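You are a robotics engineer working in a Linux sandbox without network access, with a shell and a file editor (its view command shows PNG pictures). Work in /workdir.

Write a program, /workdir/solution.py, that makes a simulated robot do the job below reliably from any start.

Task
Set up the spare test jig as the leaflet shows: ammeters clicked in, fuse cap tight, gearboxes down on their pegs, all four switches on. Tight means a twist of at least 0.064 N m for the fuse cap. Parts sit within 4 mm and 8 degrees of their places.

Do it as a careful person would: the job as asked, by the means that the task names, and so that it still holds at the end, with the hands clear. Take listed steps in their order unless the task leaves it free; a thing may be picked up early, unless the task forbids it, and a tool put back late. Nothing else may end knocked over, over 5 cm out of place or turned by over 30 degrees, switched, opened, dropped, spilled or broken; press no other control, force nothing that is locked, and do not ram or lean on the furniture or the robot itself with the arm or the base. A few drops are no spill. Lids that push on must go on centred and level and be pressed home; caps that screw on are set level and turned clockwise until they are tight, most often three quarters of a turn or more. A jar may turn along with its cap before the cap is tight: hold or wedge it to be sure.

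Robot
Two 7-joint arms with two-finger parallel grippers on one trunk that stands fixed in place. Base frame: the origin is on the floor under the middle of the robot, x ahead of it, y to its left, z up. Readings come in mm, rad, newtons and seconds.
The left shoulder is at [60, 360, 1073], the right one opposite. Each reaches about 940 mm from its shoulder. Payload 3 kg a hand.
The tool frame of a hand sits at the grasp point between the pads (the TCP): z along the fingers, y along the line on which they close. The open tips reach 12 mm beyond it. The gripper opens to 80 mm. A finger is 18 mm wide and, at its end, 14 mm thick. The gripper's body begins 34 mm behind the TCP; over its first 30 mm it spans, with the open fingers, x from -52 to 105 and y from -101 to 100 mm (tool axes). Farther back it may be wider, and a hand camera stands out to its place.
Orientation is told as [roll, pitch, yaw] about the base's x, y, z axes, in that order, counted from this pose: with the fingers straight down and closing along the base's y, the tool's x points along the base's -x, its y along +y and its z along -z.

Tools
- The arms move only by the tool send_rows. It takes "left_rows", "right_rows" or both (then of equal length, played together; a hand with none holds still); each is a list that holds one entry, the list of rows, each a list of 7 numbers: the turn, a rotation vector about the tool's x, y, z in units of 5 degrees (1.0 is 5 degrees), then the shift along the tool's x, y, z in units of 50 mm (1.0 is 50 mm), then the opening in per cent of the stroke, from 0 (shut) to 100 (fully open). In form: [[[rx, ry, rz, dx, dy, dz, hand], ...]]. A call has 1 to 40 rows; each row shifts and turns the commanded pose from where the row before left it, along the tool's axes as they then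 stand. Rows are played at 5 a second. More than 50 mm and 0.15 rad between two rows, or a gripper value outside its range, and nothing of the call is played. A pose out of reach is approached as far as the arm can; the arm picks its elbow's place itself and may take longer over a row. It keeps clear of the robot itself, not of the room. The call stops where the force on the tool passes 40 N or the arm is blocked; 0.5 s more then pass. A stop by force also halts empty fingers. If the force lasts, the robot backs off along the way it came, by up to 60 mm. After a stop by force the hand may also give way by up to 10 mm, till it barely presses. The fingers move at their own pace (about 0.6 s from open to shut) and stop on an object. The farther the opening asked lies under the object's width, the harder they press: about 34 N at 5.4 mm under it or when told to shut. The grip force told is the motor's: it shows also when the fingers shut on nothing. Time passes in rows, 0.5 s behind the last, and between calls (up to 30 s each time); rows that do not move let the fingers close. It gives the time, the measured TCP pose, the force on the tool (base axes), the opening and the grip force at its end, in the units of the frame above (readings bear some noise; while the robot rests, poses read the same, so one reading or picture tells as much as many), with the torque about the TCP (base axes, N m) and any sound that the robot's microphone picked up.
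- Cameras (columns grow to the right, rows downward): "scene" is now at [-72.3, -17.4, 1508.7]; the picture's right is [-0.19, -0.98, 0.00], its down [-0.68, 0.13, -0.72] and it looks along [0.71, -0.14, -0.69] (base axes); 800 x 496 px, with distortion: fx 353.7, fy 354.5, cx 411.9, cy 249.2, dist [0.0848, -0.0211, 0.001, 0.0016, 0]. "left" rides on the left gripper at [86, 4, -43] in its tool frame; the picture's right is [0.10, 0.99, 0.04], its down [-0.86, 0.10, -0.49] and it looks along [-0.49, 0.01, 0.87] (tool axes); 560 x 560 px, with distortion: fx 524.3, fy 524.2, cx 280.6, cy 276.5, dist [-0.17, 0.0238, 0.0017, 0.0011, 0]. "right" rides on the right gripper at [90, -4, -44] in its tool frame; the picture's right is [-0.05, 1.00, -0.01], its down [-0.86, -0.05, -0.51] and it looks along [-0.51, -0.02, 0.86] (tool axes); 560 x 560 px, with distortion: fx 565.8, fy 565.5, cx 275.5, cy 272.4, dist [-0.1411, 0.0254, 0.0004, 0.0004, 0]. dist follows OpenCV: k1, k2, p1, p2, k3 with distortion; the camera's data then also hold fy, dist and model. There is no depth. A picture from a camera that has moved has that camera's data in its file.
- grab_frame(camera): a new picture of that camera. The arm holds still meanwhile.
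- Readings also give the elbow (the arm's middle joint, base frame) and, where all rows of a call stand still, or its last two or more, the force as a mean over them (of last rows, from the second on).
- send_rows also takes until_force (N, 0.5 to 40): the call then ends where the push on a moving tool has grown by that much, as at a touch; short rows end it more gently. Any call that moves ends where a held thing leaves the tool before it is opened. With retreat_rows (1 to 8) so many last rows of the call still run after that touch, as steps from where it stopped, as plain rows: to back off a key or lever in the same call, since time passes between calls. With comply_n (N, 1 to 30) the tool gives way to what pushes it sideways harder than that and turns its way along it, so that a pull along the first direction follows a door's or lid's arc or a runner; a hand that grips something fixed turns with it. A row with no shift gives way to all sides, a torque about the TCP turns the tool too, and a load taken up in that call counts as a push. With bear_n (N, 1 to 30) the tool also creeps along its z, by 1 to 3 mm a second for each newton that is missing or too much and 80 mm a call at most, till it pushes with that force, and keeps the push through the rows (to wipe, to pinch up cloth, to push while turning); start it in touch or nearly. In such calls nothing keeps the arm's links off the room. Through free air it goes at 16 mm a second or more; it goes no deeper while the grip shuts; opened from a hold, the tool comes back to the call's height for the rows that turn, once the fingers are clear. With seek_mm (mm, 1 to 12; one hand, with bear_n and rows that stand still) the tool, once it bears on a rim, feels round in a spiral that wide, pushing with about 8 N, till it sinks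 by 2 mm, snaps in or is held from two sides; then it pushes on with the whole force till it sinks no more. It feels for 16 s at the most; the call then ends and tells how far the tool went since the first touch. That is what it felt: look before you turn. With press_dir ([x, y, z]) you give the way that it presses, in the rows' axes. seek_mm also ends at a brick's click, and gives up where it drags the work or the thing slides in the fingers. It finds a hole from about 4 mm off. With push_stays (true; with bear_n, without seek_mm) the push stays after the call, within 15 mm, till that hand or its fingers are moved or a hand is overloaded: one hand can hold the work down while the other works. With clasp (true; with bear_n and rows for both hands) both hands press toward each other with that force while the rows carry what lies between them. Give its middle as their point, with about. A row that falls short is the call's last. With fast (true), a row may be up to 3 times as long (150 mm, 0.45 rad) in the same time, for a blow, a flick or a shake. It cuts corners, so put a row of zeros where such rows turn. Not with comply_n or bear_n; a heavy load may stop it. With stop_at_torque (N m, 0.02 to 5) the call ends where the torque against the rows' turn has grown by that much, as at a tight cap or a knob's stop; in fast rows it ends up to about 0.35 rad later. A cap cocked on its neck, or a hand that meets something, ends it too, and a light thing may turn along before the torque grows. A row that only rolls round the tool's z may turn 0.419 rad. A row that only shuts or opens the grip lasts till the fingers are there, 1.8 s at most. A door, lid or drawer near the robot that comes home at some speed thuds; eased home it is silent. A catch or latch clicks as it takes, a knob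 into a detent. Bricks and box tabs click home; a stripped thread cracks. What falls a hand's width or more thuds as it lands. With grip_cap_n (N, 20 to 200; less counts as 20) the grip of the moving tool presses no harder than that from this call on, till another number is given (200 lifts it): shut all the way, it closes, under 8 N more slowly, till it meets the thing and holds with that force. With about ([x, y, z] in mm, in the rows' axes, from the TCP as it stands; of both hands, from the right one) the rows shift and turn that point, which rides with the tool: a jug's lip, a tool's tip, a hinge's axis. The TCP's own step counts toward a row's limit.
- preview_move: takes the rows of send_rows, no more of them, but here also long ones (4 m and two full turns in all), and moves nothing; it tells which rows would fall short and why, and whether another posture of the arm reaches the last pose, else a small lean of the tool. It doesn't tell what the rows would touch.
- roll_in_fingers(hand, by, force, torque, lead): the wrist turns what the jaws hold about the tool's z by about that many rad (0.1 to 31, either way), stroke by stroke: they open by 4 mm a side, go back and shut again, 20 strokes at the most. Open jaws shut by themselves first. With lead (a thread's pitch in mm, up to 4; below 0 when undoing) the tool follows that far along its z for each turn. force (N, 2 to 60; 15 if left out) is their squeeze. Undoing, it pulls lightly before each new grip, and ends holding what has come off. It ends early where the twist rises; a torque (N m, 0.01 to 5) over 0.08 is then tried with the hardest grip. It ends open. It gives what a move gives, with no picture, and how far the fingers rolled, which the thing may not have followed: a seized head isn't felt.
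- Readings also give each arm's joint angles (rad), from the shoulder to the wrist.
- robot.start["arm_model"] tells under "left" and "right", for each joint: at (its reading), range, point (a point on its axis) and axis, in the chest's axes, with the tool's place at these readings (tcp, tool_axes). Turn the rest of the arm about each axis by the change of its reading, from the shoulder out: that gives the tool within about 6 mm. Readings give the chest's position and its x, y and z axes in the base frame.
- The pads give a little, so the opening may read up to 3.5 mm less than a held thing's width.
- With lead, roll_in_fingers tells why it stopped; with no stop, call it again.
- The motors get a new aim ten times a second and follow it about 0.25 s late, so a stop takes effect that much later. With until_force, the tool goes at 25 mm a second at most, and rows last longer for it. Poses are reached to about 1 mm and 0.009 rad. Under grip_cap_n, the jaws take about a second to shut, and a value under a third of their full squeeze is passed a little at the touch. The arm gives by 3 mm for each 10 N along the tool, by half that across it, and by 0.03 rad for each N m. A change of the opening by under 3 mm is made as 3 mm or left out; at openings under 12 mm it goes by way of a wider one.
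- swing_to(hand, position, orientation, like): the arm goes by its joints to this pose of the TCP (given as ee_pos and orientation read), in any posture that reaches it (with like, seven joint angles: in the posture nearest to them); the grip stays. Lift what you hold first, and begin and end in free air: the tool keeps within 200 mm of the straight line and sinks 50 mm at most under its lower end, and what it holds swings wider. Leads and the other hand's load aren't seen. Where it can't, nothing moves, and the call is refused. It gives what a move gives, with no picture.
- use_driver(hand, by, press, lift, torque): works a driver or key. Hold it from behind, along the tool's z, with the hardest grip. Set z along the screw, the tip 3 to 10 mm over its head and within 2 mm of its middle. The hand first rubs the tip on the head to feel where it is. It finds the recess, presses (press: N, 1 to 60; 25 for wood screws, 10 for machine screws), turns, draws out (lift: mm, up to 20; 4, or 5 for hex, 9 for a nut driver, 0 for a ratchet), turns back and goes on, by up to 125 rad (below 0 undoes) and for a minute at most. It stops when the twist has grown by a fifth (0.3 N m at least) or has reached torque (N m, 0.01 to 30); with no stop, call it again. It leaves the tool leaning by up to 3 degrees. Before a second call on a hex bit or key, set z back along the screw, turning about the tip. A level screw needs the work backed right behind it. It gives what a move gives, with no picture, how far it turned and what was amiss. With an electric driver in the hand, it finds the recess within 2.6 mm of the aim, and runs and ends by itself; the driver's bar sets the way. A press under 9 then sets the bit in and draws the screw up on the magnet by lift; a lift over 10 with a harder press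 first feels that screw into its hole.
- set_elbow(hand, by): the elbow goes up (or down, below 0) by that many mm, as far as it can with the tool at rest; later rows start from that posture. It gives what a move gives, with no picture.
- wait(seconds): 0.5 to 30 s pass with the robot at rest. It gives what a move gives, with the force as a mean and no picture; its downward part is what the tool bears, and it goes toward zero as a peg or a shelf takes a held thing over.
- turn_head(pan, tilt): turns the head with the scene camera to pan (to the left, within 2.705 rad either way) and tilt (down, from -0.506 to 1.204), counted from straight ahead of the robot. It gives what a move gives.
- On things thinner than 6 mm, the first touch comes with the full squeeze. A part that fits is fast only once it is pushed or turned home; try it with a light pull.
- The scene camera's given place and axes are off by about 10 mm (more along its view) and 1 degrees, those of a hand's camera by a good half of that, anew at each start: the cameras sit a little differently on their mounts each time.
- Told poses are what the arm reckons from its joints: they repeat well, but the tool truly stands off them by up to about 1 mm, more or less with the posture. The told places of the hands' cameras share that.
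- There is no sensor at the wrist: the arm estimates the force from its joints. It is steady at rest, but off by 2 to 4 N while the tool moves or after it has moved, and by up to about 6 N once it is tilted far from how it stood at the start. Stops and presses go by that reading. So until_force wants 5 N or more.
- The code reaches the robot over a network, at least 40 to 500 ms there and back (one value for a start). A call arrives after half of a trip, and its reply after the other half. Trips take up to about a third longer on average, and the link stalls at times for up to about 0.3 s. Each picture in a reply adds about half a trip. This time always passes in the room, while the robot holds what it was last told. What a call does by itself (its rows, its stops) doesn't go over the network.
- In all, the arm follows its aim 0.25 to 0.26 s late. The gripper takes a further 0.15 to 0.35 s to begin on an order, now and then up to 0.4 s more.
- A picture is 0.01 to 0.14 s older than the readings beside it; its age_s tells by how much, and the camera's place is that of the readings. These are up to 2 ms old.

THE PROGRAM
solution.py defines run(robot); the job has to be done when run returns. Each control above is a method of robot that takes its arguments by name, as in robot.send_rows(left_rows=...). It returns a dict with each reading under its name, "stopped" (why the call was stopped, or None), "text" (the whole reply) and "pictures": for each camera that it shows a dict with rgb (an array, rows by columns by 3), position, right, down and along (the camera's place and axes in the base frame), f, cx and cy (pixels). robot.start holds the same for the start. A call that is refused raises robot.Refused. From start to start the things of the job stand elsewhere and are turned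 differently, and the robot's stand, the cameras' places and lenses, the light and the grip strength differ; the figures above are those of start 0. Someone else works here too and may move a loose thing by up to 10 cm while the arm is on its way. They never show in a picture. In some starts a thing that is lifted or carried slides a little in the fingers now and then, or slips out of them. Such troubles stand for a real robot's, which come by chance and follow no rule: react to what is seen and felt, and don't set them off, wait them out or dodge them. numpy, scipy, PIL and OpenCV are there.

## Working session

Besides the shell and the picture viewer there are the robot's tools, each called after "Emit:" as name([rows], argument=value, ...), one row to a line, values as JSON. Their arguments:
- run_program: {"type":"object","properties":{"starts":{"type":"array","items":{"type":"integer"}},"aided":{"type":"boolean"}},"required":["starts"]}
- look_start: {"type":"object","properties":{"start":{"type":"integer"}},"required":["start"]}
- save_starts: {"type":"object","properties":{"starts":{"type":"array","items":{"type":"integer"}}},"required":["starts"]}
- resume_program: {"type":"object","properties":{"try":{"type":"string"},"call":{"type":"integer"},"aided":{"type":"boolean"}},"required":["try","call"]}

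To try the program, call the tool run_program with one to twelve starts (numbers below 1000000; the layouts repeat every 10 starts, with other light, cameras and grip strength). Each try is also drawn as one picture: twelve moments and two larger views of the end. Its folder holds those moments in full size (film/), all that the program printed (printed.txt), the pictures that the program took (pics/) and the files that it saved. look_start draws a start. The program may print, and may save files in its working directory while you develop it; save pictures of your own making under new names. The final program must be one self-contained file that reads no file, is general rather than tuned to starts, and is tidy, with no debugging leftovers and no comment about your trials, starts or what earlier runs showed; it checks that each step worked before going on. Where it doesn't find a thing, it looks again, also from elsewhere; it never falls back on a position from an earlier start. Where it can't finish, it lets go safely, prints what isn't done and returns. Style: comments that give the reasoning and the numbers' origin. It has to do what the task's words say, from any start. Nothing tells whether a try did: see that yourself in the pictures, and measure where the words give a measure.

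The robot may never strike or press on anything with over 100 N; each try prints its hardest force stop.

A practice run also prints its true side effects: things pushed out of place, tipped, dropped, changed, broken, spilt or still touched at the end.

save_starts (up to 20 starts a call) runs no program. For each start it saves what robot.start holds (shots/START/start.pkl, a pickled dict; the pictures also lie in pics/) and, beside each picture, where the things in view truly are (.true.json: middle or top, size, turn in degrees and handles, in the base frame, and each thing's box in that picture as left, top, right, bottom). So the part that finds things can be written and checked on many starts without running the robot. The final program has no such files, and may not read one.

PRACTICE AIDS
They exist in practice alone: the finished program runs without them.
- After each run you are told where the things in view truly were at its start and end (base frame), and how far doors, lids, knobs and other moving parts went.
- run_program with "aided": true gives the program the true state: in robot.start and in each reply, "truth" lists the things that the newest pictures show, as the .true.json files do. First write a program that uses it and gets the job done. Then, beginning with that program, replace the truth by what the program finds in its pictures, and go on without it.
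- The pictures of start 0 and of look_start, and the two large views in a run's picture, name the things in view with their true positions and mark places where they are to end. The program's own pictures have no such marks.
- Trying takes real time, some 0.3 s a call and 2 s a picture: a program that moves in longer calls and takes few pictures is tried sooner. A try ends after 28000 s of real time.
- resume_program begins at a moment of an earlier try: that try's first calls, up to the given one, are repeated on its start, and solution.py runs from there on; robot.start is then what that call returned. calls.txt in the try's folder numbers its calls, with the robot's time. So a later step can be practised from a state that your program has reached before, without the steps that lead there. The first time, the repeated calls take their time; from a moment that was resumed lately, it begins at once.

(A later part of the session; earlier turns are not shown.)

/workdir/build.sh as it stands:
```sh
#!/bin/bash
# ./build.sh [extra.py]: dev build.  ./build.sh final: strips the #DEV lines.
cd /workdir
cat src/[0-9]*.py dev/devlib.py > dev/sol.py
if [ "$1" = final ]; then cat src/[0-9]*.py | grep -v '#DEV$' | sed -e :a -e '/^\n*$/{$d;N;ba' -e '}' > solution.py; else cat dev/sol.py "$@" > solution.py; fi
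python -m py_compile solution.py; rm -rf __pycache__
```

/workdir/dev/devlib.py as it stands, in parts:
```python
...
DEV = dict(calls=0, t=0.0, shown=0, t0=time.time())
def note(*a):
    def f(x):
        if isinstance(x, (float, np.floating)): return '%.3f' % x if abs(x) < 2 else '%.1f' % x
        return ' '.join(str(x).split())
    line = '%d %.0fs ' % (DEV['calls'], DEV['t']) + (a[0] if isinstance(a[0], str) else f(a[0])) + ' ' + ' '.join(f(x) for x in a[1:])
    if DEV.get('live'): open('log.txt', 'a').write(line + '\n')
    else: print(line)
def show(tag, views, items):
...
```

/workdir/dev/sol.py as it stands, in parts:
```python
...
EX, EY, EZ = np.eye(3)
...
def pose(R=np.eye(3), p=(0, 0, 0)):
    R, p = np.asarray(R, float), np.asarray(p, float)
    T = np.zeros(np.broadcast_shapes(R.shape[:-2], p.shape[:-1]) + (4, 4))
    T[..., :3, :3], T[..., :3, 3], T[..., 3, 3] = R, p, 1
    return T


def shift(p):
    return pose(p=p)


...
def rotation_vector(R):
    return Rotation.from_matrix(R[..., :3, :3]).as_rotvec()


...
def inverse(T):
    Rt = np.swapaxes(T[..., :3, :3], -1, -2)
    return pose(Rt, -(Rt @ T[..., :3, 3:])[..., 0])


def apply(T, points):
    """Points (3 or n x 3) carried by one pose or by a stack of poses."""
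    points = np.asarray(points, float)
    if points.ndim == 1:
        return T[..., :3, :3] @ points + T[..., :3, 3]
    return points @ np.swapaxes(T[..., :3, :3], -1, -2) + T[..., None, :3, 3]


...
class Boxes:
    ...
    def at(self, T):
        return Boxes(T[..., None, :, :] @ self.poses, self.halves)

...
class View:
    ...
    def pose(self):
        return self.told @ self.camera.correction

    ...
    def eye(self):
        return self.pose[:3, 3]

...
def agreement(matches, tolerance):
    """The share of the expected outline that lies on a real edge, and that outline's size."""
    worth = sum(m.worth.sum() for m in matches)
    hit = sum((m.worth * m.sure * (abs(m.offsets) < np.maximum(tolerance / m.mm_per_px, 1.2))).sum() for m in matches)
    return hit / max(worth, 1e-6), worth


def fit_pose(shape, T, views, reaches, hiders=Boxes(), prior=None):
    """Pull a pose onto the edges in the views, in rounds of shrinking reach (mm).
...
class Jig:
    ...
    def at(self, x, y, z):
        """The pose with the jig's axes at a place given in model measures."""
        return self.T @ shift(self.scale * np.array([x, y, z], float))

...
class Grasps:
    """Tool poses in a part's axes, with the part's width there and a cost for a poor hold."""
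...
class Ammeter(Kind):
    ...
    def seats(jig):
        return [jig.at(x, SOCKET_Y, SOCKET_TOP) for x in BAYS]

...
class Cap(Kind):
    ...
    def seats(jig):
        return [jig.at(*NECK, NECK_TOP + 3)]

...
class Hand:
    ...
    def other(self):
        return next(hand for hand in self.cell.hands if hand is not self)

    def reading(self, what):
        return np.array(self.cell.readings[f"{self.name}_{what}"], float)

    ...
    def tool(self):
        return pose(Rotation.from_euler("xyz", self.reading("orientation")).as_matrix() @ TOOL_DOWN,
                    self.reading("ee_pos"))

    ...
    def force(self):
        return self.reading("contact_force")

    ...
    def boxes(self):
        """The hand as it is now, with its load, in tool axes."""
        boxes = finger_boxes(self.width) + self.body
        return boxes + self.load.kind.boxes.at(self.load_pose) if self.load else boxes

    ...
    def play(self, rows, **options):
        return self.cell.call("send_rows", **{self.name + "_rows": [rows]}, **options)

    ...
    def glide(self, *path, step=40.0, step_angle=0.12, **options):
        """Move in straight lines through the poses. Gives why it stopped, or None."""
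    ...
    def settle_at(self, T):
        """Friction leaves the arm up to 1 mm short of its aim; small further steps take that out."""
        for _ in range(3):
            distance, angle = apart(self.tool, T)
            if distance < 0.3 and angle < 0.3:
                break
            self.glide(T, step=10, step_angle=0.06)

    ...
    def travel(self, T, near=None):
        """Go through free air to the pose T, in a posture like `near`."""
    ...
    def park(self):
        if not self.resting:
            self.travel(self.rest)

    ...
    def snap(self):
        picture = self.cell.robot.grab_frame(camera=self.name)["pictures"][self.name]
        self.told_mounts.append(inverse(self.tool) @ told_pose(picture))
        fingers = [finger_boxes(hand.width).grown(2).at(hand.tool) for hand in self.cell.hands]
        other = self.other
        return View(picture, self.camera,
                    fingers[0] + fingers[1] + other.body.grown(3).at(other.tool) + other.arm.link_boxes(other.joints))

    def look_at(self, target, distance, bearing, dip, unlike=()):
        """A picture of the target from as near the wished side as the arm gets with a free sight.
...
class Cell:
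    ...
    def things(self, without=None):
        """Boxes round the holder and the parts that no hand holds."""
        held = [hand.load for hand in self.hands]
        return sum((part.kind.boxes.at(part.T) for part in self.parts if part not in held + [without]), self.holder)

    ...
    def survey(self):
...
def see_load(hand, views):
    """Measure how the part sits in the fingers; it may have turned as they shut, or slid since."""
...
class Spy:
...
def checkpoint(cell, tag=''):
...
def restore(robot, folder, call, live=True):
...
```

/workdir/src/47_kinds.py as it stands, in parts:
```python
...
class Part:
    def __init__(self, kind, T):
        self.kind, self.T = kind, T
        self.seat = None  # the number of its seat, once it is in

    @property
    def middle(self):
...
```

```bash
cd /workdir && cat src/70_moving.py dev/devlib.py dev/e1.py dev/data.py dev/t_plan.py dev/t_plan2.py dev/par.sh dev/truth.py dev/mont.py dev/tools.py
```

```text
# ---------------------------------------------------------------------------
# Getting a part from where it lies into a hand that can seat it.
# ---------------------------------------------------------------------------

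STAND_OFF = 45.0  # a hand comes and goes straight along its fingers over this length
HANDOVER_COST, PUT_DOWN_COST = 4.0, 22.0  # on the scale of Hand.effort, where 2 or 3 is easy


def come_and_go(tools):
    """For each working pose: itself, the pose drawn back along the fingers, and the pose lifted."""
    return np.stack([tools, tools @ shift(-STAND_OFF * EZ), shift(40 * EZ) @ tools], -3)


def can_pass(giving, taking):
    """For each pair of grasps: whether both hands have room on the part, also with open fingers."""
    fits = angle_between(giving.poses[:, None, :3, 2], taking.poses[:, :3, 2]) > 75
    i, j = np.nonzero(fits)
    between = inverse(giving.poses[i]) @ taking.poses[j]
    room = finger_boxes(taking.openings[j]).at(between).gap(finger_boxes(giving.openings[i]), 4) > 3
    body = (HAND_BODY + CAMERA_CASE.at(USUAL_MOUNT).grown(8))
    room[room] = (finger_boxes(taking.openings[j[room]]) + body).at(between[room]).gap(
        finger_boxes(giving.openings[i[room]]) + body, 5) > 4
    fits[i, j] = room
    return fits


class Prospects:
    """What it still costs to seat a part of one kind, for each hand and grasp, by way of handovers."""

    def __init__(self, cell, kind):
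        self.cell, self.kind = cell, kind
        grasps = kind.grasps
        direct = {hand: self.seating(hand, grasps).min((0, 1)) + grasps.costs for hand in cell.hands}
        # Grasps worth passing to: the best that seat the part, and a spread of others in between.
        self.takes, self.values = {}, {}
        for hand in cell.hands:
            best = np.argsort(direct[hand])[:60]
            self.takes[hand], self.values[hand] = grasps[best], direct[hand][best]
        spread = np.argsort(grasps.costs + kind.rng.uniform(0, 3, len(grasps)))[:150]
        via = {hand: self.passing(hand, grasps[spread]).min(1) + grasps.costs[spread] for hand in cell.hands}
        for hand in cell.hands:
            best = np.argsort(direct[hand])[:60]
            self.takes[hand], self.values[hand] = grasps[np.r_[best, spread]], np.r_[direct[hand][best], via[hand]]

    def seating(self, hand, grasps):
        """The effort of seating with these grasps, by open seat, spin and grasp."""
        kind, obstacles = self.kind, self.cell.obstacles()
        spun, seats = grasps.spun(kind.spins), kind.seats(self.cell.jig)
        costs = [hand.effort(come_and_go(seats[seat] @ spun.poses), spun.openings, obstacles)[0]
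                 for seat in self.cell.open_seats(kind)]
        return np.reshape(costs, (-1, len(kind.spins), len(grasps))) + kind.awkwardness(grasps)

    def passing(self, hand, grasps):
        """The cost from each of these grasps on, if the other hand takes over with each of its own."""
        fits = can_pass(grasps, self.takes[hand.other]) & self.kind.passable
        return np.where(fits, HANDOVER_COST + self.values[hand.other], np.inf)

    def onward(self, hand, grasps):
        return np.minimum(np.minimum(self.seating(hand, grasps).min((0, 1)), self.passing(hand, grasps).min(1)),
                          PUT_DOWN_COST)


class Pick:
    """The best way to pick a part up: hand, grasp, posture and cost; the cost is inf if there is none."""

    def __init__(self, cell, part, prospects=None, makeshift=False):
        self.cell, self.part, self.cost = cell, part, np.inf
        kind, obstacles = part.kind, cell.obstacles(part)
        near = obstacles.near(part.middle, 220)

        def promising(tools):
            ok = np.max([hand.arm.slack(tools) for hand in cell.hands], 0) > 3
            ok[ok] = (HAND_BODY + CAMERA_CASE.at(USUAL_MOUNT) + finger_boxes(5)).at(tools[ok]).gap(near, 2) > 1
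            return ok

        if kind.boxes.at(shift(np.outer((12, 25), EZ)) @ part.T).gap(cell.things(part)).min() < -5:
            return  # something lies on it
        grasps = kind.makeshifts(part.T, promising) if makeshift else kind.grasps.spun(kind.spins)
        for hand in cell.hands:
            costs, postures = hand.effort(come_and_go(part.T @ grasps.poses), grasps.openings, obstacles)
            costs += grasps.costs
            for failed in part.failed_tools:
                distance, angle = apart(part.T @ grasps.poses, failed)
                costs += 10 * np.maximum(1 - distance / 40 - angle / 60, 0)
            best = np.argsort(costs)[:80]
            best = best[np.isfinite(costs[best])]
            if len(best):
                totals = costs[best] + (0.7 * prospects.onward(hand, grasps[best]) if prospects else 0)
                if totals.min() < self.cost:
                    k = best[totals.argmin()]
                    self.cost, self.effort, self.hand = totals.min(), costs[k], hand
                    self.grasp, self.posture = grasps[k], postures[k]

    def carry_out(self):
        cell, hand, part, grasp, kind = self.cell, self.hand, self.part, self.grasp, self.part.kind
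        note("pick", kind.name, part.middle, hand.name, self.cost, self.effort, grasp.poses[:3, 1:].T, grasp.widths, grasp.openings)  #DEV
        hand.grip(grasp.openings)
        hand.travel(part.T @ grasp.poses @ shift(-(STAND_OFF + 15) * EZ), self.posture)
        # A last look: someone may have moved it while the arm was on its way.
        view = hand.snap()
        T, matches = fit_pose(kind.shape, part.T, [view], (3, 2, 1), cell.hiders(part), (part.T, np.diag([8.0] * 3 + [2e4] * 3)))
        share, worth = agreement(matches, 0.9)
        note("  last look", share, worth, kind.difference(T, part.T))  #DEV
        show("last", [view], [(kind.shape, T)])  #DEV
        if worth > 10 and (share < 0.4 or kind.difference(T, part.T) > 3.5):
            raise Setback(f"the {kind.name} isn't where it was")
        part.T = T
        tool = T @ grasp.poses
        part.failed_tools.append(tool)
        hand.reach_in(tool)
        hand.take(part, grasp.widths)
        hand.glide(shift(12 * EZ) @ hand.tool, step=4)
        hand.lift_clear()
        see_load(hand, [hand.snap()])
        part.failed_tools = []


def see_load(hand, views):
    """Measure how the part sits in the fingers; it may have turned as they shut, or slid since."""
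    hand.check_load()
    part, kind, tool = hand.load, hand.load.kind, hand.tool
    expected, hiders = tool @ hand.load_pose, hand.cell.hiders()
    T, sure = settle(kind, expected, views, hiders, (expected, np.diag([1.0] * 3 + [1e3] * 3)))
    note("  load", len(views), sure, kind.difference(T, expected))  #DEV
    if sure < kind.sure_enough or kind.difference(T, expected) > 3:
        slides = kind.rng.normal(size=(1500, 6)) * [6, 1, 6, 0.2, 0.3, 0.2] * kind.rng.uniform(0.2, 1.3, (1500, 1))
        fingers = finger_boxes(hand.width + 3).at(tool)

        def doubt(poses):
            return kind.difference(poses, expected) / 400 + np.maximum(abs(kind.boxes.at(poses).gap(fingers)) - 2, 0) / 50

        T, sure = max((T, sure), narrow_in(kind, nudged(tool, slides) @ hand.load_pose, views, hiders, doubt),
                      key=lambda fit: fit[1])
        note("    searched", sure, kind.difference(T, expected))  #DEV
    show("load", views, [(kind.shape, T)])  #DEV
    part.T, hand.load_pose = T, inverse(tool) @ T
    return kind.difference(T, expected)


def meeting_pose(giver, take):
    """A pose for the part, low over the bench, at which both arms are at ease: (pose, postures) or None."""
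    cell, taker, kind = giver.cell, giver.other, giver.load.kind
    count = 6000
    places = apply(cell.jig.T, kind.rng.uniform([-450, 50, 150], [450, 170, 330], (count, 3)))
    poses = pose(Rotation.random(count, random_state=kind.rng).as_matrix(), places) @ shift(-kind.centre)
    gives, takes = poses @ inverse(giver.load_pose), poses @ take.poses
    keep = np.nonzero((giver.arm.slack(gives) > 25) & (taker.arm.slack(takes) > 25))[0]
    obstacles = cell.obstacles().grown(15)
    cost, q_give = giver.effort(come_and_go(gives[keep]), giver.width, obstacles)
    more, q_take = taker.effort(come_and_go(takes[keep]), take.openings, obstacles)
    cost += more + (places[keep, 2] - cell.jig.bench) / 100 + 0.1 * ((q_give - giver.joints) ** 2).sum(1)
    cost[kind.boxes.at(poses[keep]).gap(obstacles) < 15] = np.inf
    for k in np.argsort(cost)[:40]:
        hands = [hand.body.at(T[keep[k]]) for hand, T in ((giver, gives), (taker, takes))]
        links = [giver.arm.link_boxes(q_give[k]), taker.arm.link_boxes(q_take[k])]
        if np.isfinite(cost[k]) and min(links[0].gap(hands[1] + links[1]), links[1].gap(hands[0])) > 30:
            note("  meeting", apply(inverse(cell.jig.T), places[keep[k]]), cost[k])  #DEV
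            return poses[keep[k]], q_give[k], q_take[k]
    return None


def hand_over(giver, take, meeting):
    taker, part = giver.other, giver.load
    T, q_give, q_take = meeting
    note("handover to", taker.name, take.poses[:3, 1:].T, take.widths)  #DEV
    giver.travel(T @ inverse(giver.load_pose), q_give)
    taker.grip(take.openings)
    taker.travel(T @ take.poses @ shift(-(STAND_OFF + 35) * EZ), q_take)
    see_load(giver, [giver.snap(), taker.snap()])
    tool = part.T @ take.poses
    if taker.boxes().at(tool).gap((finger_boxes(giver.width + 8) + giver.body).at(giver.tool)) < 0.5:
        return  # it has slid too far for this grasp; the caller plans anew
    taker.reach_in(tool)
    taker.take(part, take.widths)
    giver.let_go()
    see_load(taker, [taker.snap(), giver.snap()])


# ---- dev only ----
import pickle, time, os, traceback
np.set_printoptions(precision=2, suppress=True, linewidth=200)
DEV = dict(calls=0, t=0.0, shown=0, t0=time.time())
def note(*a):
    def f(x):
        if isinstance(x, (float, np.floating)): return '%.3f' % x if abs(x) < 2 else '%.1f' % x
        return ' '.join(str(x).split())
    line = '%d %.0fs ' % (DEV['calls'], DEV['t']) + (a[0] if isinstance(a[0], str) else f(a[0])) + ' ' + ' '.join(f(x) for x in a[1:])
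    if DEV.get('live'): open('log.txt', 'a').write(line + '\n')
    else: print(line)
def show(tag, views, items):
    if not DEV.get('live') or not views: return
    ims = []
    for v in views[:4]:
        im = v.rgb.copy()
        for shape, T in items:
            idx, _, _ = shape.outline(apply(inverse(T), v.eye)); P = apply(T, shape.points[idx])
            for p in v.project(P[v.sees(P)]): cv2.circle(im, tuple(np.round(p * 16).astype(int)), 16, (255, 0, 255), -1, cv2.LINE_AA, 4)
        im = cv2.resize(im[::-1, ::-1] if im.shape[0] == im.shape[1] else im, (592, 592)); cv2.putText(im, '%d %s' % (DEV['calls'], tag), (5, 585), 0, 0.7, (255, 0, 0), 2); ims.append(im)
    cv2.imwrite('v%04d_%s.jpg' % (DEV['calls'], tag), np.hstack(ims)[:, :, ::-1])
class Spy:
    def __init__(self, robot):
        self.r, self.start, self.Refused = robot, robot.start, robot.Refused; DEV['live'] = True
    def __getattr__(self, name):
        fn = getattr(self.r, name)
        def call(**k):
            try: out = fn(**k)
            except self.r.Refused as e:
                note('REFUSED', name, str(e)[:300]); raise
            DEV['calls'] += 1; DEV['t'] = out.get('time_s', DEV['t']); DEV['last'] = out
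            extra = [l for l in out.get('text', '').split('\n') if l and not l.startswith(('left_', 'right_', 'time_s', 'chest', 'head pan'))]
            if name != 'grab_frame' and (out.get('stopped') or extra): note('    >', name, [x for x in k if 'rows' not in x], out.get('stopped'), ' | '.join(extra)[:400])
            return out
        return call
def checkpoint(cell, tag=''):
    r, rd = cell.robot, cell.readings; cell.robot = None; cell.readings = {k: v for k, v in rd.items() if k != 'pictures'}
    def enc(o): return o
    st = dict(readings=cell.readings, start={k: v for k, v in r.start.items()} if not DEV.get('saved') else None, jig=(cell.jig.T, cell.jig.scale),
              flat=[None if b is None else (b.poses, b.halves) for b in (cell.leaflet, cell.holder, cell.tray)],
              parts=[(cell.kinds.index(p.kind), p.T, p.seat) for p in cell.parts],
              hands=[(h.camera.correction, h.camera.bench_rgb, h.told_mounts, h.opening, cell.parts.index(h.load) if h.load else None, h.load_pose) for h in cell.hands])
    if not DEV.get('saved'): pickle.dump(st.pop('start'), open('start.pkl', 'wb'))
    DEV['saved'] = True
    pickle.dump(st, open('cp%d.pkl' % DEV['calls'], 'wb')); cell.robot, cell.readings = r, rd; note('CHECKPOINT', tag)
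def restore(robot, folder, call, live=True):
    st = pickle.load(open(f'/workdir/runs/{folder}/cp{call}.pkl', 'rb')); now = robot.start if live else st['readings']
    robot.start = pickle.load(open(f'/workdir/runs/{folder}/start.pkl', 'rb')); cell = Cell(robot); DEV['calls'] = call
    cell.readings = now if 'left_ee_pos' in now else st['readings']; cell.jig = Jig(*st['jig']); cell.surveyed = True
    cell.leaflet, cell.holder, cell.tray = [None if b is None else Boxes(*b) for b in st['flat']]
    cell.kinds = cell.gearbox, cell.ammeter, cell.cap = [k(cell.jig.scale) for k in (Gearbox, Ammeter, Cap)]
    for k, T, seat in st['parts']: cell.parts.append(Part(cell.kinds[k], T)); cell.parts[-1].seat = seat
    for h, (co, rgb, tm, op, ld, lp) in zip(cell.hands, st['hands']):
        h.camera.correction, h.camera.bench_rgb, h.told_mounts, h.opening, h.load, h.load_pose = co, rgb, tm, op, None if ld is None else cell.parts[ld], lp
    return cell
def current_grasp(hand):
    return Grasps(inverse(hand.load_pose)[None], np.array([hand.width + 1]), np.zeros(1))
def run(robot):
    cell = Cell(Spy(robot)); cell.survey(); checkpoint(cell, 'surveyed')
    kind = cell.ammeter; t=time.time(); pr = Prospects(cell, kind); note('prospects',time.time()-t)
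    picks = [Pick(cell, p, pr) for p in cell.loose(kind)]; note('picks', [p.cost for p in picks], time.time()-t)
    part = min(picks, key=lambda p: p.cost).part
    cell.inspect(part); pick = Pick(cell, part, pr); pick.carry_out(); hand = pick.hand; checkpoint(cell, 'picked')
    for _ in range(3):
        g = current_grasp(hand); s = pr.seating(hand, g); p = pr.passing(hand, g)[0]; note('options', s.ravel(), p.min())
        if s.min() < p.min(): break
        take = pr.takes[hand.other][p.argmin()]
        hand_over(hand, take, meeting_pose(hand, take)); hand = hand.other if hand.other.load else hand; checkpoint(cell, 'passed')
from tools import *
from sol import *
from truth import truth
import time
def raw(L):
    return pickle.load(open(f'/workdir/runs/{"007" if L==0 else "008"}_start{L}/data.pkl','rb'))
def load(L):
    d=raw(L); cams=[Camera() for _ in range(3)]
    views=[View(r['pic'],cams[r['cam']],Boxes(*r['hiders'])) for r in d['recs']]
    return d,cams,views
def calibrated(L):
    d=raw(L); c=pickle.load(open(f'/workdir/dev/cal{L}.pkl','rb')); cams=[Camera() for _ in range(3)]
    for cam,(co,rgb) in zip(cams,c['cams']): cam.correction,cam.bench_rgb=co,rgb
    views=[View(r['pic'],cams[r['cam']],Boxes(*r['hiders'])) for r in d['recs']]
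    for v,b in zip(views,c['rgb']): v.balance(b)
    return Jig(c['T'],c['scale']),views
def draw(v,items,k=1,crop=None,flip=True,cols=None):
    im=cv2.resize(v.rgb,None,fx=k,fy=k,interpolation=cv2.INTER_CUBIC); im=(255*(im/255.)**0.8).astype(np.uint8)
    for n,(shape,T) in enumerate(items):
        idx,_,_=shape.outline(apply(inverse(T),v.eye))
        for p in v.project(apply(T,shape.points[idx])):
            if abs(p).max()<2000: cv2.circle(im,tuple(np.round(((p+.5)*k-.5)*16).astype(int)),12,cols[n] if cols else (255,0,255),-1,cv2.LINE_AA,4)
    if crop is not None:
        c=((v.project(crop[0])+.5)*k).astype(int); r=crop[1]
        im=cv2.getRectSubPix(im,(2*r,2*r),(float(c[0]),float(c[1])))
    return im[::-1,::-1].copy() if flip and v.size[0]==v.size[1] else im
from data import *
import sys,warnings; warnings.simplefilter('ignore')
class R: pass
def scene(L):
    r=R(); r.start=raw(L)['start']; cell=Cell(r); cell.jig,views=calibrated(L); cell.leaflet,ho,ty=pickle.load(open(f'flat{L}.pkl','rb')); cell.surveyed=True
    for h,i in zip(cell.hands,(1,12)): h.camera=views[i].camera
    kinds=[K(cell.jig.scale) for K in (Gearbox,Ammeter,Cap)]
    cell.parts=[Part(kinds[k],T) for k,T,_ in pickle.load(open(f'parts{L}.pkl','rb'))]
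    return cell,kinds,ho+ty
if __name__=='__main__':
  for L in map(int,sys.argv[1:]):
    cell,kinds,flat=scene(L); print(L,[len(k.grasps.poses) for k in kinds])
    for p in cell.parts:
        ob=cell.obstacles()+flat
        for o in cell.parts:
            if o is not p: ob+=o.kind.boxes.at(o.T)
        g=p.kind.grasps; t=time.time(); s=''
        tools=(p.T@p.kind.spins[:,None]@g.poses).reshape(-1,4,4); n=len(p.kind.spins)
        paths=np.stack([tools,tools@shift(-45*EZ),shift(40*EZ)@tools],1)
        for h in cell.hands:
            c,q=h.effort(paths,np.tile(g.openings,n),ob); c+=np.tile(g.costs,n); k=c.argmin()
            if np.isfinite(c[k]): s+=' %s n%d c%.1f lean%d w%d'%(h.name[0],np.isfinite(c).sum(),c[k],angle_between(tools[k,:3,2],-EZ),np.tile(g.widths,n)[k])
        if not s or min(float(x[1:]) for x in s.split() if x[0]=='c')>7: print('  ',p.kind.name,apply(inverse(cell.jig.T),p.middle)[:2].round(),s or 'NONE',round(time.time()-t,1))
    ob=cell.obstacles()+flat
    for kind in (kinds[1],kinds[2],kinds[0]):
        s=''; g=kind.grasps; n=len(kind.spins); seats=kind.seats(cell.jig)
        for S in seats:
            o2=ob
            for X in seats:
                if X is not S: o2+=kind.boxes.at(X)
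            tools=(S@kind.spins[:,None]@g.poses).reshape(-1,4,4); paths=np.stack([tools,tools@shift(-45*EZ),shift(40*EZ)@tools],1); s+=' |'
            for h in cell.hands:
                c,q=h.effort(paths,np.tile(g.openings,n),o2); c+=np.tile(g.costs,n); k=c.argmin()
                if np.isfinite(c[k]): s+=' %s n%d c%.1f l%d'%(h.name[0],np.isfinite(c).sum(),c[k],angle_between(tools[k,:3,2],-EZ))
        print('   seat',kind.name,s)
        for X in seats: ob+=kind.boxes.at(X)
from t_plan import *
for L in map(int,sys.argv[1:]):
    cell,kinds,flat=scene(L); print(L)
    for p in cell.parts:
        ob=cell.obstacles()+flat
        for o in cell.parts:
            if o is not p and not (p.kind is kinds[2] and o.kind is kinds[1]): ob+=o.kind.boxes.at(o.T)
        def rate(g):
            tools=p.T@g.poses; paths=np.stack([tools,tools@shift(-45*EZ),shift(40*EZ)@tools],1)
            c=np.min([h.effort(paths,g.openings,ob)[0] for h in cell.hands],0)+g.costs
            if not len(c): return np.inf,'empty'
            k=c.argmin(); return c[k],'n%d/%d c%.1f (%.1f) lean%d w%d o%d'%(np.isfinite(c).sum(),len(c),c[k],g.costs[k],angle_between(tools[k,:3,2],-EZ),g.widths[k],g.openings[k])+' skew%d'%np.degrees(np.arccos(min(1,abs(g.poses[k,:3,1]).max())))
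        c,s=rate(p.kind.grasps.spun(p.kind.spins))
        if c>10:
            t=time.time(); near=ob.near(p.middle,200)
            def promising(tools):
                ok=np.max([h.arm.slack(tools) for h in cell.hands],0)>3
                ok[ok]=(HAND_BODY+CAMERA_CASE.at(USUAL_MOUNT)+finger_boxes(5)).at(tools[ok]).gap(near,2)>1
                return ok
            c2,s2=rate(p.kind.makeshifts(p.T,promising))
            print('  ',p.kind.name,apply(inverse(cell.jig.T),p.middle)[:2].round(),round(c,1),s2,round(time.time()-t,1))
#!/bin/bash
cd /workdir/dev; export OMP_NUM_THREADS=1 OPENBLAS_NUM_THREADS=1
python $1 0 1 2 3 4 > /tmp/a.txt 2>&1 & python $1 5 6 7 8 9 > /tmp/b.txt 2>&1; wait; cat /tmp/a.txt /tmp/b.txt
from tools import *
from sol import *
def truth(layout):
    out={}; sw={}
    for s in (layout%10,layout%10+10):
        for t in json.load(open(f'/workdir/shots/{s}/pics/000_scene.true.json'))['things']:
            if 'switch' in t['name']: sw[('first','second','third','fourth').index(t['name'].split()[2])]=np.array(t['pivot'])
            elif not any(norm(np.subtract(t['centre'],o['centre']))<5 for o in out.get(t['name'],[])): out.setdefault(t['name'],[]).append(t)
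    if len(sw)<2:
        for f in glob.glob(f'/workdir/shots/*{layout%10}/pics/*.true.json'):
            for t in json.load(open(f))['things']:
                if 'switch' in t['name']: sw[('first','second','third','fourth').index(t['name'].split()[2])]=np.array(t['pivot'])
    k=np.array(list(sw)); d,c=np.polyfit(k-1.5,np.array(list(sw.values())),1); s=norm(d)/100; X=unit(d*[1,1,0])
    out['scale']=s; out['jig']=frame(EZ,X,c+X*12*s-EZ*53*s); return out
import sys,glob
from PIL import Image, ImageDraw
def mont(files,out,cols=3,size=560,rot=True):
    rows=(len(files)+cols-1)//cols
    im=Image.new('RGB',(cols*size,rows*size))
    for i,f in enumerate(files):
        a=Image.open(f).convert('RGB')
        if rot and a.size[0]==a.size[1]: a=a.rotate(180)
        a=a.resize((size,int(size*a.size[1]/a.size[0])),Image.LANCZOS)
        ImageDraw.Draw(a).text((3,3),f.split('/')[-1],fill=(255,0,255))
        im.paste(a,((i%cols)*size,(i//cols)*size))
    im.save(out)
if __name__=='__main__':
    mont(sys.argv[3:],'/workdir/pics/m.png',int(sys.argv[1]),int(sys.argv[2]))
import json,glob,pickle,numpy as np,cv2
from scipy.spatial.transform import Rotation as Rot
np.set_printoptions(precision=2,suppress=True,linewidth=160)
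def loadpic(f):
    f=f[:-4] if f.endswith('.png') else f
    c=json.load(open(f+'.json')); c={k:(np.array(v,float) if isinstance(v,list) else v) for k,v in c.items()}
    c['rgb']=cv2.imread(f+'.png')[:,:,::-1].copy(); c['file']=f; return c
def proj(c,P):
    P=np.asarray(P,float); Q=(P-c['position'])@np.array([c['right'],c['down'],c['along']]).T
    x,y=Q[...,0]/Q[...,2],Q[...,1]/Q[...,2]; k1,k2,p1,p2,k3=c['dist']; r=x*x+y*y; d=1+k1*r+k2*r*r
    return np.stack([c['f']*(x*d+2*p1*x*y+p2*(r+2*x*x))+c['cx'],c['fy']*(y*d+p1*(r+2*y*y)+2*p2*x*y)+c['cy']],-1)
def rect(c,O,U,V,ur,vr,k=3,grid=10,pr=None,gamma=0.7):
    u,v=np.meshgrid(np.arange(ur[0],ur[1],1/k),np.arange(vr[1],vr[0],-1/k))
    P=np.asarray(O,float)+u[...,None]*np.asarray(U,float)+v[...,None]*np.asarray(V,float)
    m=(pr(P) if pr else proj(c,P)).astype(np.float32)
    im=cv2.remap(c['rgb'] if isinstance(c,dict) else c,m[...,0],m[...,1],cv2.INTER_CUBIC)
    im=(255*(im/255.)**gamma).astype(np.uint8)
    return addgrid(im,ur,vr,k,grid) if grid else im
def addgrid(im,ur,vr,k,grid):
    o=im.copy()
    for a in range(int(np.ceil(ur[0]/grid))*grid,int(ur[1]),grid):
        x=int(round((a-ur[0])*k)); cv2.line(o,(x,0),(x,im.shape[0]),(0,255,255),1)
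    for a in range(int(np.ceil(vr[0]/grid))*grid,int(vr[1]),grid):
        y=int(round((vr[1]-a)*k)); cv2.line(o,(0,y),(im.shape[1],y),(0,255,255),1)
    im=cv2.addWeighted(im,0.75,o,0.25,0)
    for a in range(int(np.ceil(ur[0]/grid))*grid,int(ur[1]),grid):
        cv2.putText(im,str(a),(int((a-ur[0])*k)-8,10),0,0.33,(255,0,0),1)
    for a in range(int(np.ceil(vr[0]/grid))*grid,int(vr[1]),grid):
        cv2.putText(im,str(a),(0,int((vr[1]-a)*k)+3),0,0.33,(255,0,0),1)
    return im
def tile(ims,cols,out='/workdir/pics/m.png'):
    h=max(i.shape[0] for i in ims); w=max(i.shape[1] for i in ims); rows=(len(ims)+cols-1)//cols
    o=np.zeros((rows*h,cols*w,3),np.uint8)
    for i,a in enumerate(ims):
        if a.ndim==2: a=np.dstack([a]*3)
        o[(i//cols)*h:(i//cols)*h+a.shape[0],(i%cols)*w:(i%cols)*w+a.shape[1]]=a
    cv2.imwrite(out,o[:,:,::-1])
```

```bash
cd /workdir && python - <<'E'
import re
p='src/47_kinds.py'; s=open(p).read()
s=s.replace("""        self.seat = None  # the number of its seat, once it is in
""","""        self.seat = None  # the number of its seat, once it is in
        self.failed_tools = []  # tool poses at which picking it up didn't work
""")
open(p,'w').write(s)
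p='dev/e1.py'; s=open(p).read()
s=s.replace("cell = Cell(Spy(robot)); cell.survey(); checkpoint(cell, 'surveyed')","cell = restore(Spy(robot), '009_start0', 45)")
open(p,'w').write(s)
E
./build.sh dev/e1.py; tail -5 runs/009_start0/calls.txt; ls runs/009_start0 runs; ls start0/pics pics | head -50
```

```text
41 68.1 s swing_to
42 68.3 s grab_frame
43 71.3 s swing_to
44 71.6 s grab_frame
45 74.0 s swing_to
runs:
002_start0
003_start0
004_start7
004_start8
005_start7
005_start8
006_start8
007_start0
008_start1
008_start2
008_start3
008_start4
008_start5
008_start6
008_start7
008_start8
008_start9
009_start0

runs/009_start0:
calls.txt
cp45.pkl
film
film.png
log.txt
pics
printed.txt
solution.py
start.pkl
pics:
m.png
m1.png
ov0.png
ov1.png

start0/pics:
000_left.json
000_left.png
000_right.json
000_right.png
000_scene.json
000_scene.png
```

View /workdir/start0/pics/000_scene.png

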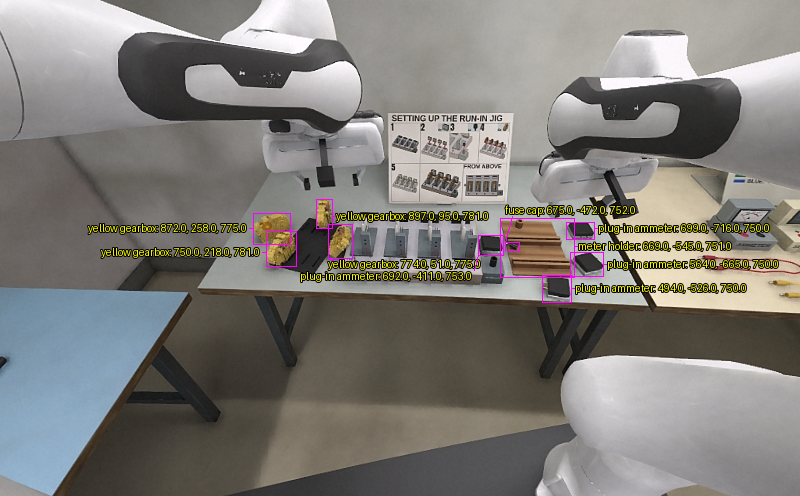

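Emit:
resume_program(try="009_start0", call=45)

```text
start 0: the program ran to its end; ended at 156 s after 50 calls; force stops 0; side effects: rj meter2 is still touched; picture: runs/010_start0/film.png
truly, at the start (base frame, mm): yellow gearbox middle [750.0, 218.0, 781.0], turned -119.0 degrees; yellow gearbox middle [774.0, 51.0, 775.0], turned 77.0 degrees; yellow gearbox middle [897.0, 95.0, 781.0], turned -100.0 degrees; yellow gearbox middle [872.0, 258.0, 775.0], turned 30.0 degrees; plug-in ammeter middle [699.0, -716.0, 750.0], turned 81.0 degrees; plug-in ammeter middle [564.0, -665.0, 750.0], turned -173.0 degrees; plug-in ammeter middle [692.0, -411.0, 753.0], turned -100.0 degrees; plug-in ammeter middle [494.0, -526.0, 750.0], turned -23.0 degrees; fuse cap middle [675.0, -472.0, 752.0], turned 13.0 degrees; spare jig first switch middle [652.0, 11.0, 799.0], turned to -0.0 degrees (shut 0.0, open 32.0); spare jig fourth switch middle [585.0, -278.0, 799.0], turned to -0.0 degrees (shut 0.0, open 32.0); spare jig second switch middle [630.0, -85.0, 799.0], turned to -0.0 degrees (shut 0.0, open 32.0); spare jig third switch middle [608.0, -182.0, 799.0], turned to -0.0 degrees (shut 0.0, open 32.0); meter holder middle [669.0, -545.0, 751.0], turned -102.0 degrees
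truly, at the end (base frame, mm): yellow gearbox middle [750.0, 218.0, 781.0], turned -119.0 degrees; yellow gearbox middle [774.0, 51.0, 775.0], turned 77.0 degrees; yellow gearbox middle [897.0, 95.0, 781.0], turned -100.0 degrees; yellow gearbox middle [872.0, 258.0, 775.0], turned 30.0 degrees; plug-in ammeter middle [699.0, -716.0, 750.0], turned 81.0 degrees; plug-in ammeter middle [710.0, -165.0, 940.0], turned -172.0 degrees; plug-in ammeter middle [692.0, -411.0, 753.0], turned -100.0 degrees; plug-in ammeter middle [494.0, -526.0, 750.0], turned -23.0 degrees; fuse cap middle [675.0, -472.0, 752.0], turned 13.0 degrees; spare jig third switch middle [608.0, -182.0, 799.0], turned to -0.0 degrees (shut 0.0, open 32.0); spare jig second switch middle [630.0, -85.0, 799.0], turned to -0.0 degrees (shut 0.0, open 32.0); spare jig fourth switch middle [585.0, -278.0, 799.0], turned to -0.0 degrees (shut 0.0, open 32.0); spare jig first switch middle [652.0, 11.0, 799.0], turned to -0.0 degrees (shut 0.0, open 32.0); gearbox holder middle [804.0, 146.0, 743.0], turned -119.0 degrees; test jig leaflet middle [1031.0, -354.0, 870.0], turned -101.0 degrees; meter holder middle [669.0, -545.0, 751.0], turned -102.0 degrees
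truly, parts that move: spare jig first switch turns from 0 (shut) to 32 (open) degrees: -0 at the start, -0 to -0 on the way, -0 at the end; spare jig fourth switch turns from 0 (shut) to 32 (open) degrees: -0 at the start, -0 to -0 on the way, -0 at the end; spare jig second switch turns from 0 (shut) to 32 (open) degrees: -0 at the start, -0 to -0 on the way, -0 at the end; spare jig third switch turns from 0 (shut) to 32 (open) degrees: -0 at the start, -0 to -0 on the way, -0 at the end
```

```bash
cd /workdir && cat runs/010_start0/log.txt; ls runs/010_start0; head -3 runs/010_start0/calls.txt; tail -2 runs/010_start0/calls.txt; cat > dev/vm.py <<'E'
import sys,cv2,numpy as np
# vm.py cols size files: splits each file into square tiles and makes a montage
cols,size=int(sys.argv[1]),int(sys.argv[2]); T=[]
for f in sys.argv[3:]:
    im=cv2.imread(f); h=im.shape[0]
    for i in range(max(1,im.shape[1]//h)): T.append(cv2.resize(im[:,i*h:(i+1)*h],(size,size),interpolation=cv2.INTER_AREA))
while len(T)%cols: T.append(T[0]*0)
cv2.imwrite('/workdir/pics/m.png',np.vstack([np.hstack(T[i:i+cols]) for i in range(0,len(T),cols)]))
E
python dev/vm.py 4 400 runs/010_start0/v*.jpg
```

```text
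45 0s prospects 1.429
45 0s picks [np.float64(12.05359018447066), np.float64(10.836239738342968), np.float64(13.170329378531907), np.float64(10.836418103094553)] 3.4
49 84s   review ammeter [ 699.72 -716.2 749.57] 0.871 1.612
49 84s   review ammeter [ 563.93 -664.36 749.91] 0.894 0.846
49 84s pick ammeter [ 564.19 -664.13 750.16] right 10.8 3.4 [[ 1. 0. 0. ] [ 0. -1. 0. ] [ 0. 11.37 43.48]] 58.7 68.7
50 87s     > send_rows [] None right joints allow a turn about the tool's z of: [3.491, -2.793]
52 90s   last look 0.902 140.8 0.471
53 91s     > send_rows [] None right joints allow a turn about the tool's z of: [4.887, -2.094]
54 94s     > send_rows ['until_force'] None right joints allow a turn about the tool's z of: [5.061, -2.094]
54 94s   reach None [ 1.15 -0.31 0.4 ] 0.391 [-0.4 -1.6 -0.1]
55 95s     > send_rows [] None right joints allow a turn about the tool's z of: [4.887, -2.094]
56 96s     > send_rows [] None right joints allow a turn about the tool's z of: [4.887, -2.094]
57 97s     > send_rows [] None right joints allow a turn about the tool's z of: [5.061, -2.094]
58 98s     > send_rows [] None right joints allow a turn about the tool's z of: [5.061, -2.094]
58 98s   shut 62.7 58.7 33.9 [-0.2 -0.1 -1.3]
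59 100s     > send_rows [] None right joints allow a turn about the tool's z of: [4.887, -2.094]
60 102s     > send_rows [] None right joints allow a turn about the tool's z of: [4.887, -2.094]
61 102s   load 1 0.712 0.892
61 102s CHECKPOINT picked
61 102s options [inf inf inf inf] 10.7
61 102s   meeting [-85.25 59.34 285.85] 10.6
61 102s handover to left [[-1. 0. -0. ] [ 0. 0.98 0.17] [ 0. -5.93 10.87]] 63.2
64 110s     > send_rows [] None left joints allow a turn about the tool's z of: [4.014, -3.665]
67 114s   load 2 0.731 2.1
68 117s     > send_rows [] None left joints allow a turn about the tool's z of: [3.142, -2.618]
69 119s     > send_rows ['until_force'] None left joints allow a turn about the tool's z of: [3.142, -2.618]
69 119s   reach None [-0.4 0.32 -0.99] 0.269 [-0.3 2.9 -3.3]
70 120s     > send_rows [] None left joints allow a turn about the tool's z of: [3.142, -2.618]
71 121s     > send_rows [] None left joints allow a turn about the tool's z of: [3.142, -2.618]
72 122s     > send_rows [] None left joints allow a turn about the tool's z of: [3.142, -2.618]
73 124s     > send_rows [] None left joints allow a turn about the tool's z of: [3.142, -2.618]
73 124s   shut 63.2 63.2 34.4 [-2. 4.6 -2.7]
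74 125s     > send_rows [] None right joints allow a turn about the tool's z of: [1.92, -4.712]
75 127s     > send_rows [] None right joints allow a turn about the tool's z of: [1.92, -4.538]
77 127s   load 2 0.699 1.138
77 127s CHECKPOINT passed
77 127s options [inf inf inf inf] 6.7
77 127s   meeting [ -1.23 92.27 204.99] 7.9
77 127s handover to right [[ 0. -1. -0. ] [-0.17 0. -0.98] [ 0. -0.59 43.48]] 27.7
78 131s REFUSED swing_to it found no way there; nothing moved
79 137s     > send_rows [] None left joints allow a turn about the tool's z of: [2.967, -3.491]
80 139s     > send_rows [] None right joints allow a turn about the tool's z of: [1.92, -4.538]
84 142s   load 2 0.683 1.113
85 144s     > send_rows [] None right joints allow a turn about the tool's z of: [2.793, -2.967]
86 147s     > send_rows ['until_force'] None right joints allow a turn about the tool's z of: [2.793, -2.967]
86 147s   reach None [-0.3 0.21 -0.38] 0.260 [ 1.5 1.7 -1. ]
87 148s     > send_rows [] None right joints allow a turn about the tool's z of: [2.793, -2.967]
88 149s     > send_rows [] None right joints allow a turn about the tool's z of: [2.793, -2.967]
89 150s     > send_rows [] None right joints allow a turn about the tool's z of: [2.793, -2.967]
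90 151s     > send_rows [] None right joints allow a turn about the tool's z of: [2.793, -2.967]
90 151s   shut 27.7 27.7 34.1 [ 0.6 2.6 -0.4]
91 153s     > send_rows [] None left joints allow a turn about the tool's z of: [2.967, -3.491]
92 155s     > send_rows [] None left joints allow a turn about the tool's z of: [2.967, -3.491]
94 155s   load 2 0.670 0.597
94 155s CHECKPOINT passed
94 155s options [ inf 5.29 3.06 2.47] 10.7
calls.txt
cp61.pkl
cp77.pkl
cp94.pkl
film
film.png
log.txt
pics
printed.txt
solution.py
start.pkl
v0049_review.jpg
v0052_last.jpg
v0061_load.jpg
v0067_load.jpg
v0077_load.jpg
v0084_load.jpg
v0094_load.jpg
1 3.0 s swing_to
2 4.5 s swing_to
3 4.8 s grab_frame
93 155.0 s grab_frame
94 155.4 s grab_frame
```

View /workdir/pics/m.png

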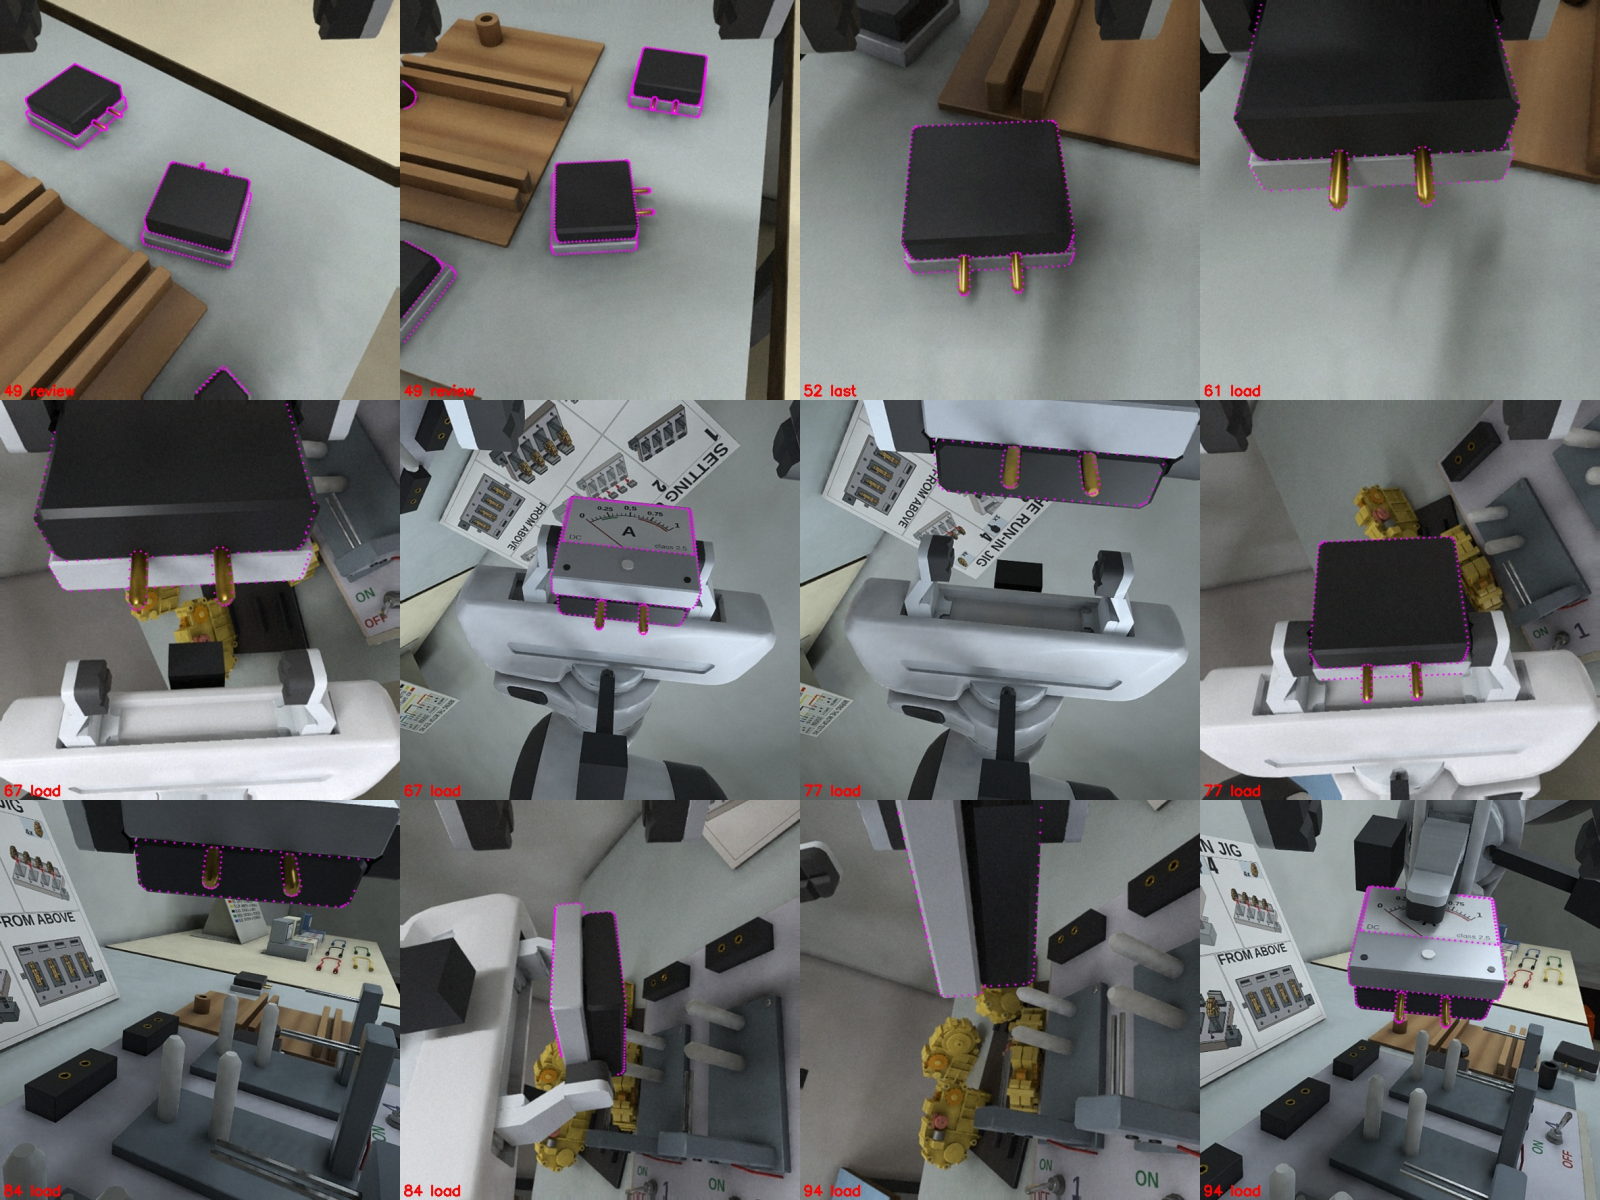

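```bash
cd /workdir && python - <<'E'
p='dev/devlib.py'; s=open(p).read()
s=s.replace("('left_', 'right_', 'time_s', 'chest', 'head pan')","('left_', 'right_', 'time_s', 'chest', 'head pan', 'left joints', 'right joints')")
s=s.replace("return ' '.join(str(x).split())","return ' '.join(str(np.array(x) if isinstance(x, list) else x).split())")
open(p,'w').write(s)
E
cat > dev/e2.py <<'E'
def current_grasp(hand):
    return Grasps(inverse(hand.load_pose)[None], np.array([hand.width + 1]), np.zeros(1))
def anchor(cell, view, hiders):
    jig = cell.jig
    pivot = shift(apply(inverse(jig.T), view.eye))
    A = np.eye(6); A[:3, 3:] = -np.cross(np.eye(3), pivot[:3,3])
    W = A.T @ np.diag([3.0]*3+[3e5]*3) @ A
    T, m = fit_pose(jig.shape, jig.T, [view], (2, 1.2, 0.8), hiders, (jig.T, W))
    move = jig.T @ inverse(T)
    note('  anchor', agreement(m, 0.6), apply(move, view.eye) - view.eye, apply(move, view.eye+200*view.pose[:3,2]) - view.eye-200*view.pose[:3,2])
    view.told = move @ view.told
def run(robot):
    cell = restore(Spy(robot), '010_start0', 94)
    hand = cell.hands[1]; part = hand.load; kind = part.kind; S = kind.seats(cell.jig)[2]
    up = lambda h: shift(h*EZ) @ S @ inverse(hand.load_pose)
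    hand.other.park()
    hand.travel(up(45)); hand.glide(up(19), step=10); hand.settle_at(up(19))
    part.T = hand.tool @ hand.load_pose
    v1 = hand.snap(); v2 = hand.other.look_at(S[:3,3]+20*EZ, 230, cell.jig.bearing-30, 25); lp = hand.load_pose
    for vs in ([v1],[v2],[v1,v2]):
        hand.load_pose = lp; see_load(hand, vs); note('raw', (inverse(S)@part.T)[:3,3], np.degrees(rotation_vector(inverse(S)@part.T)))
    for v in (v1, v2): anchor(cell, v, cell.things() + kind.boxes.at(part.T))
    for vs in ([v1],[v2],[v1,v2]):
        hand.load_pose = lp; see_load(hand, vs); note('anchored', (inverse(S)@part.T)[:3,3], np.degrees(rotation_vector(inverse(S)@part.T)))
    show('hover', [v1,v2], [(cell.jig.shape, cell.jig.T), (kind.shape, part.T)])
    hand.settle_at(up(17)); checkpoint(cell, 'hover')
    where = lambda: (inverse(S) @ hand.tool @ hand.load_pose)[:3,3]
    note('f0', hand.force)
    for h in np.arange(15, -9, -1.0):
        if h == 15: hand.glide(up(15))
        else: hand.play([[0,0,0,*(-EZ @ hand.tool[:3,:3] / 50), 0]])
        note('down', h, where(), hand.force, hand.reading('moment'))
        if hand.force[2] > 30: break
    note(DEV['last']['text']); note(list(DEV['last']))
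    see_load(hand, [hand.snap(), hand.other.snap()]); note('in', (inverse(S)@part.T)[:3,3], np.degrees(rotation_vector(inverse(S)@part.T)))
    for k in range(10):
        hand.play([[0,0,0,*(1.5*EZ @ hand.tool[:3,:3] / 50), 0]]); note('up', where(), hand.force)
E
./build.sh dev/e2.py
```

```text
(no output)
```

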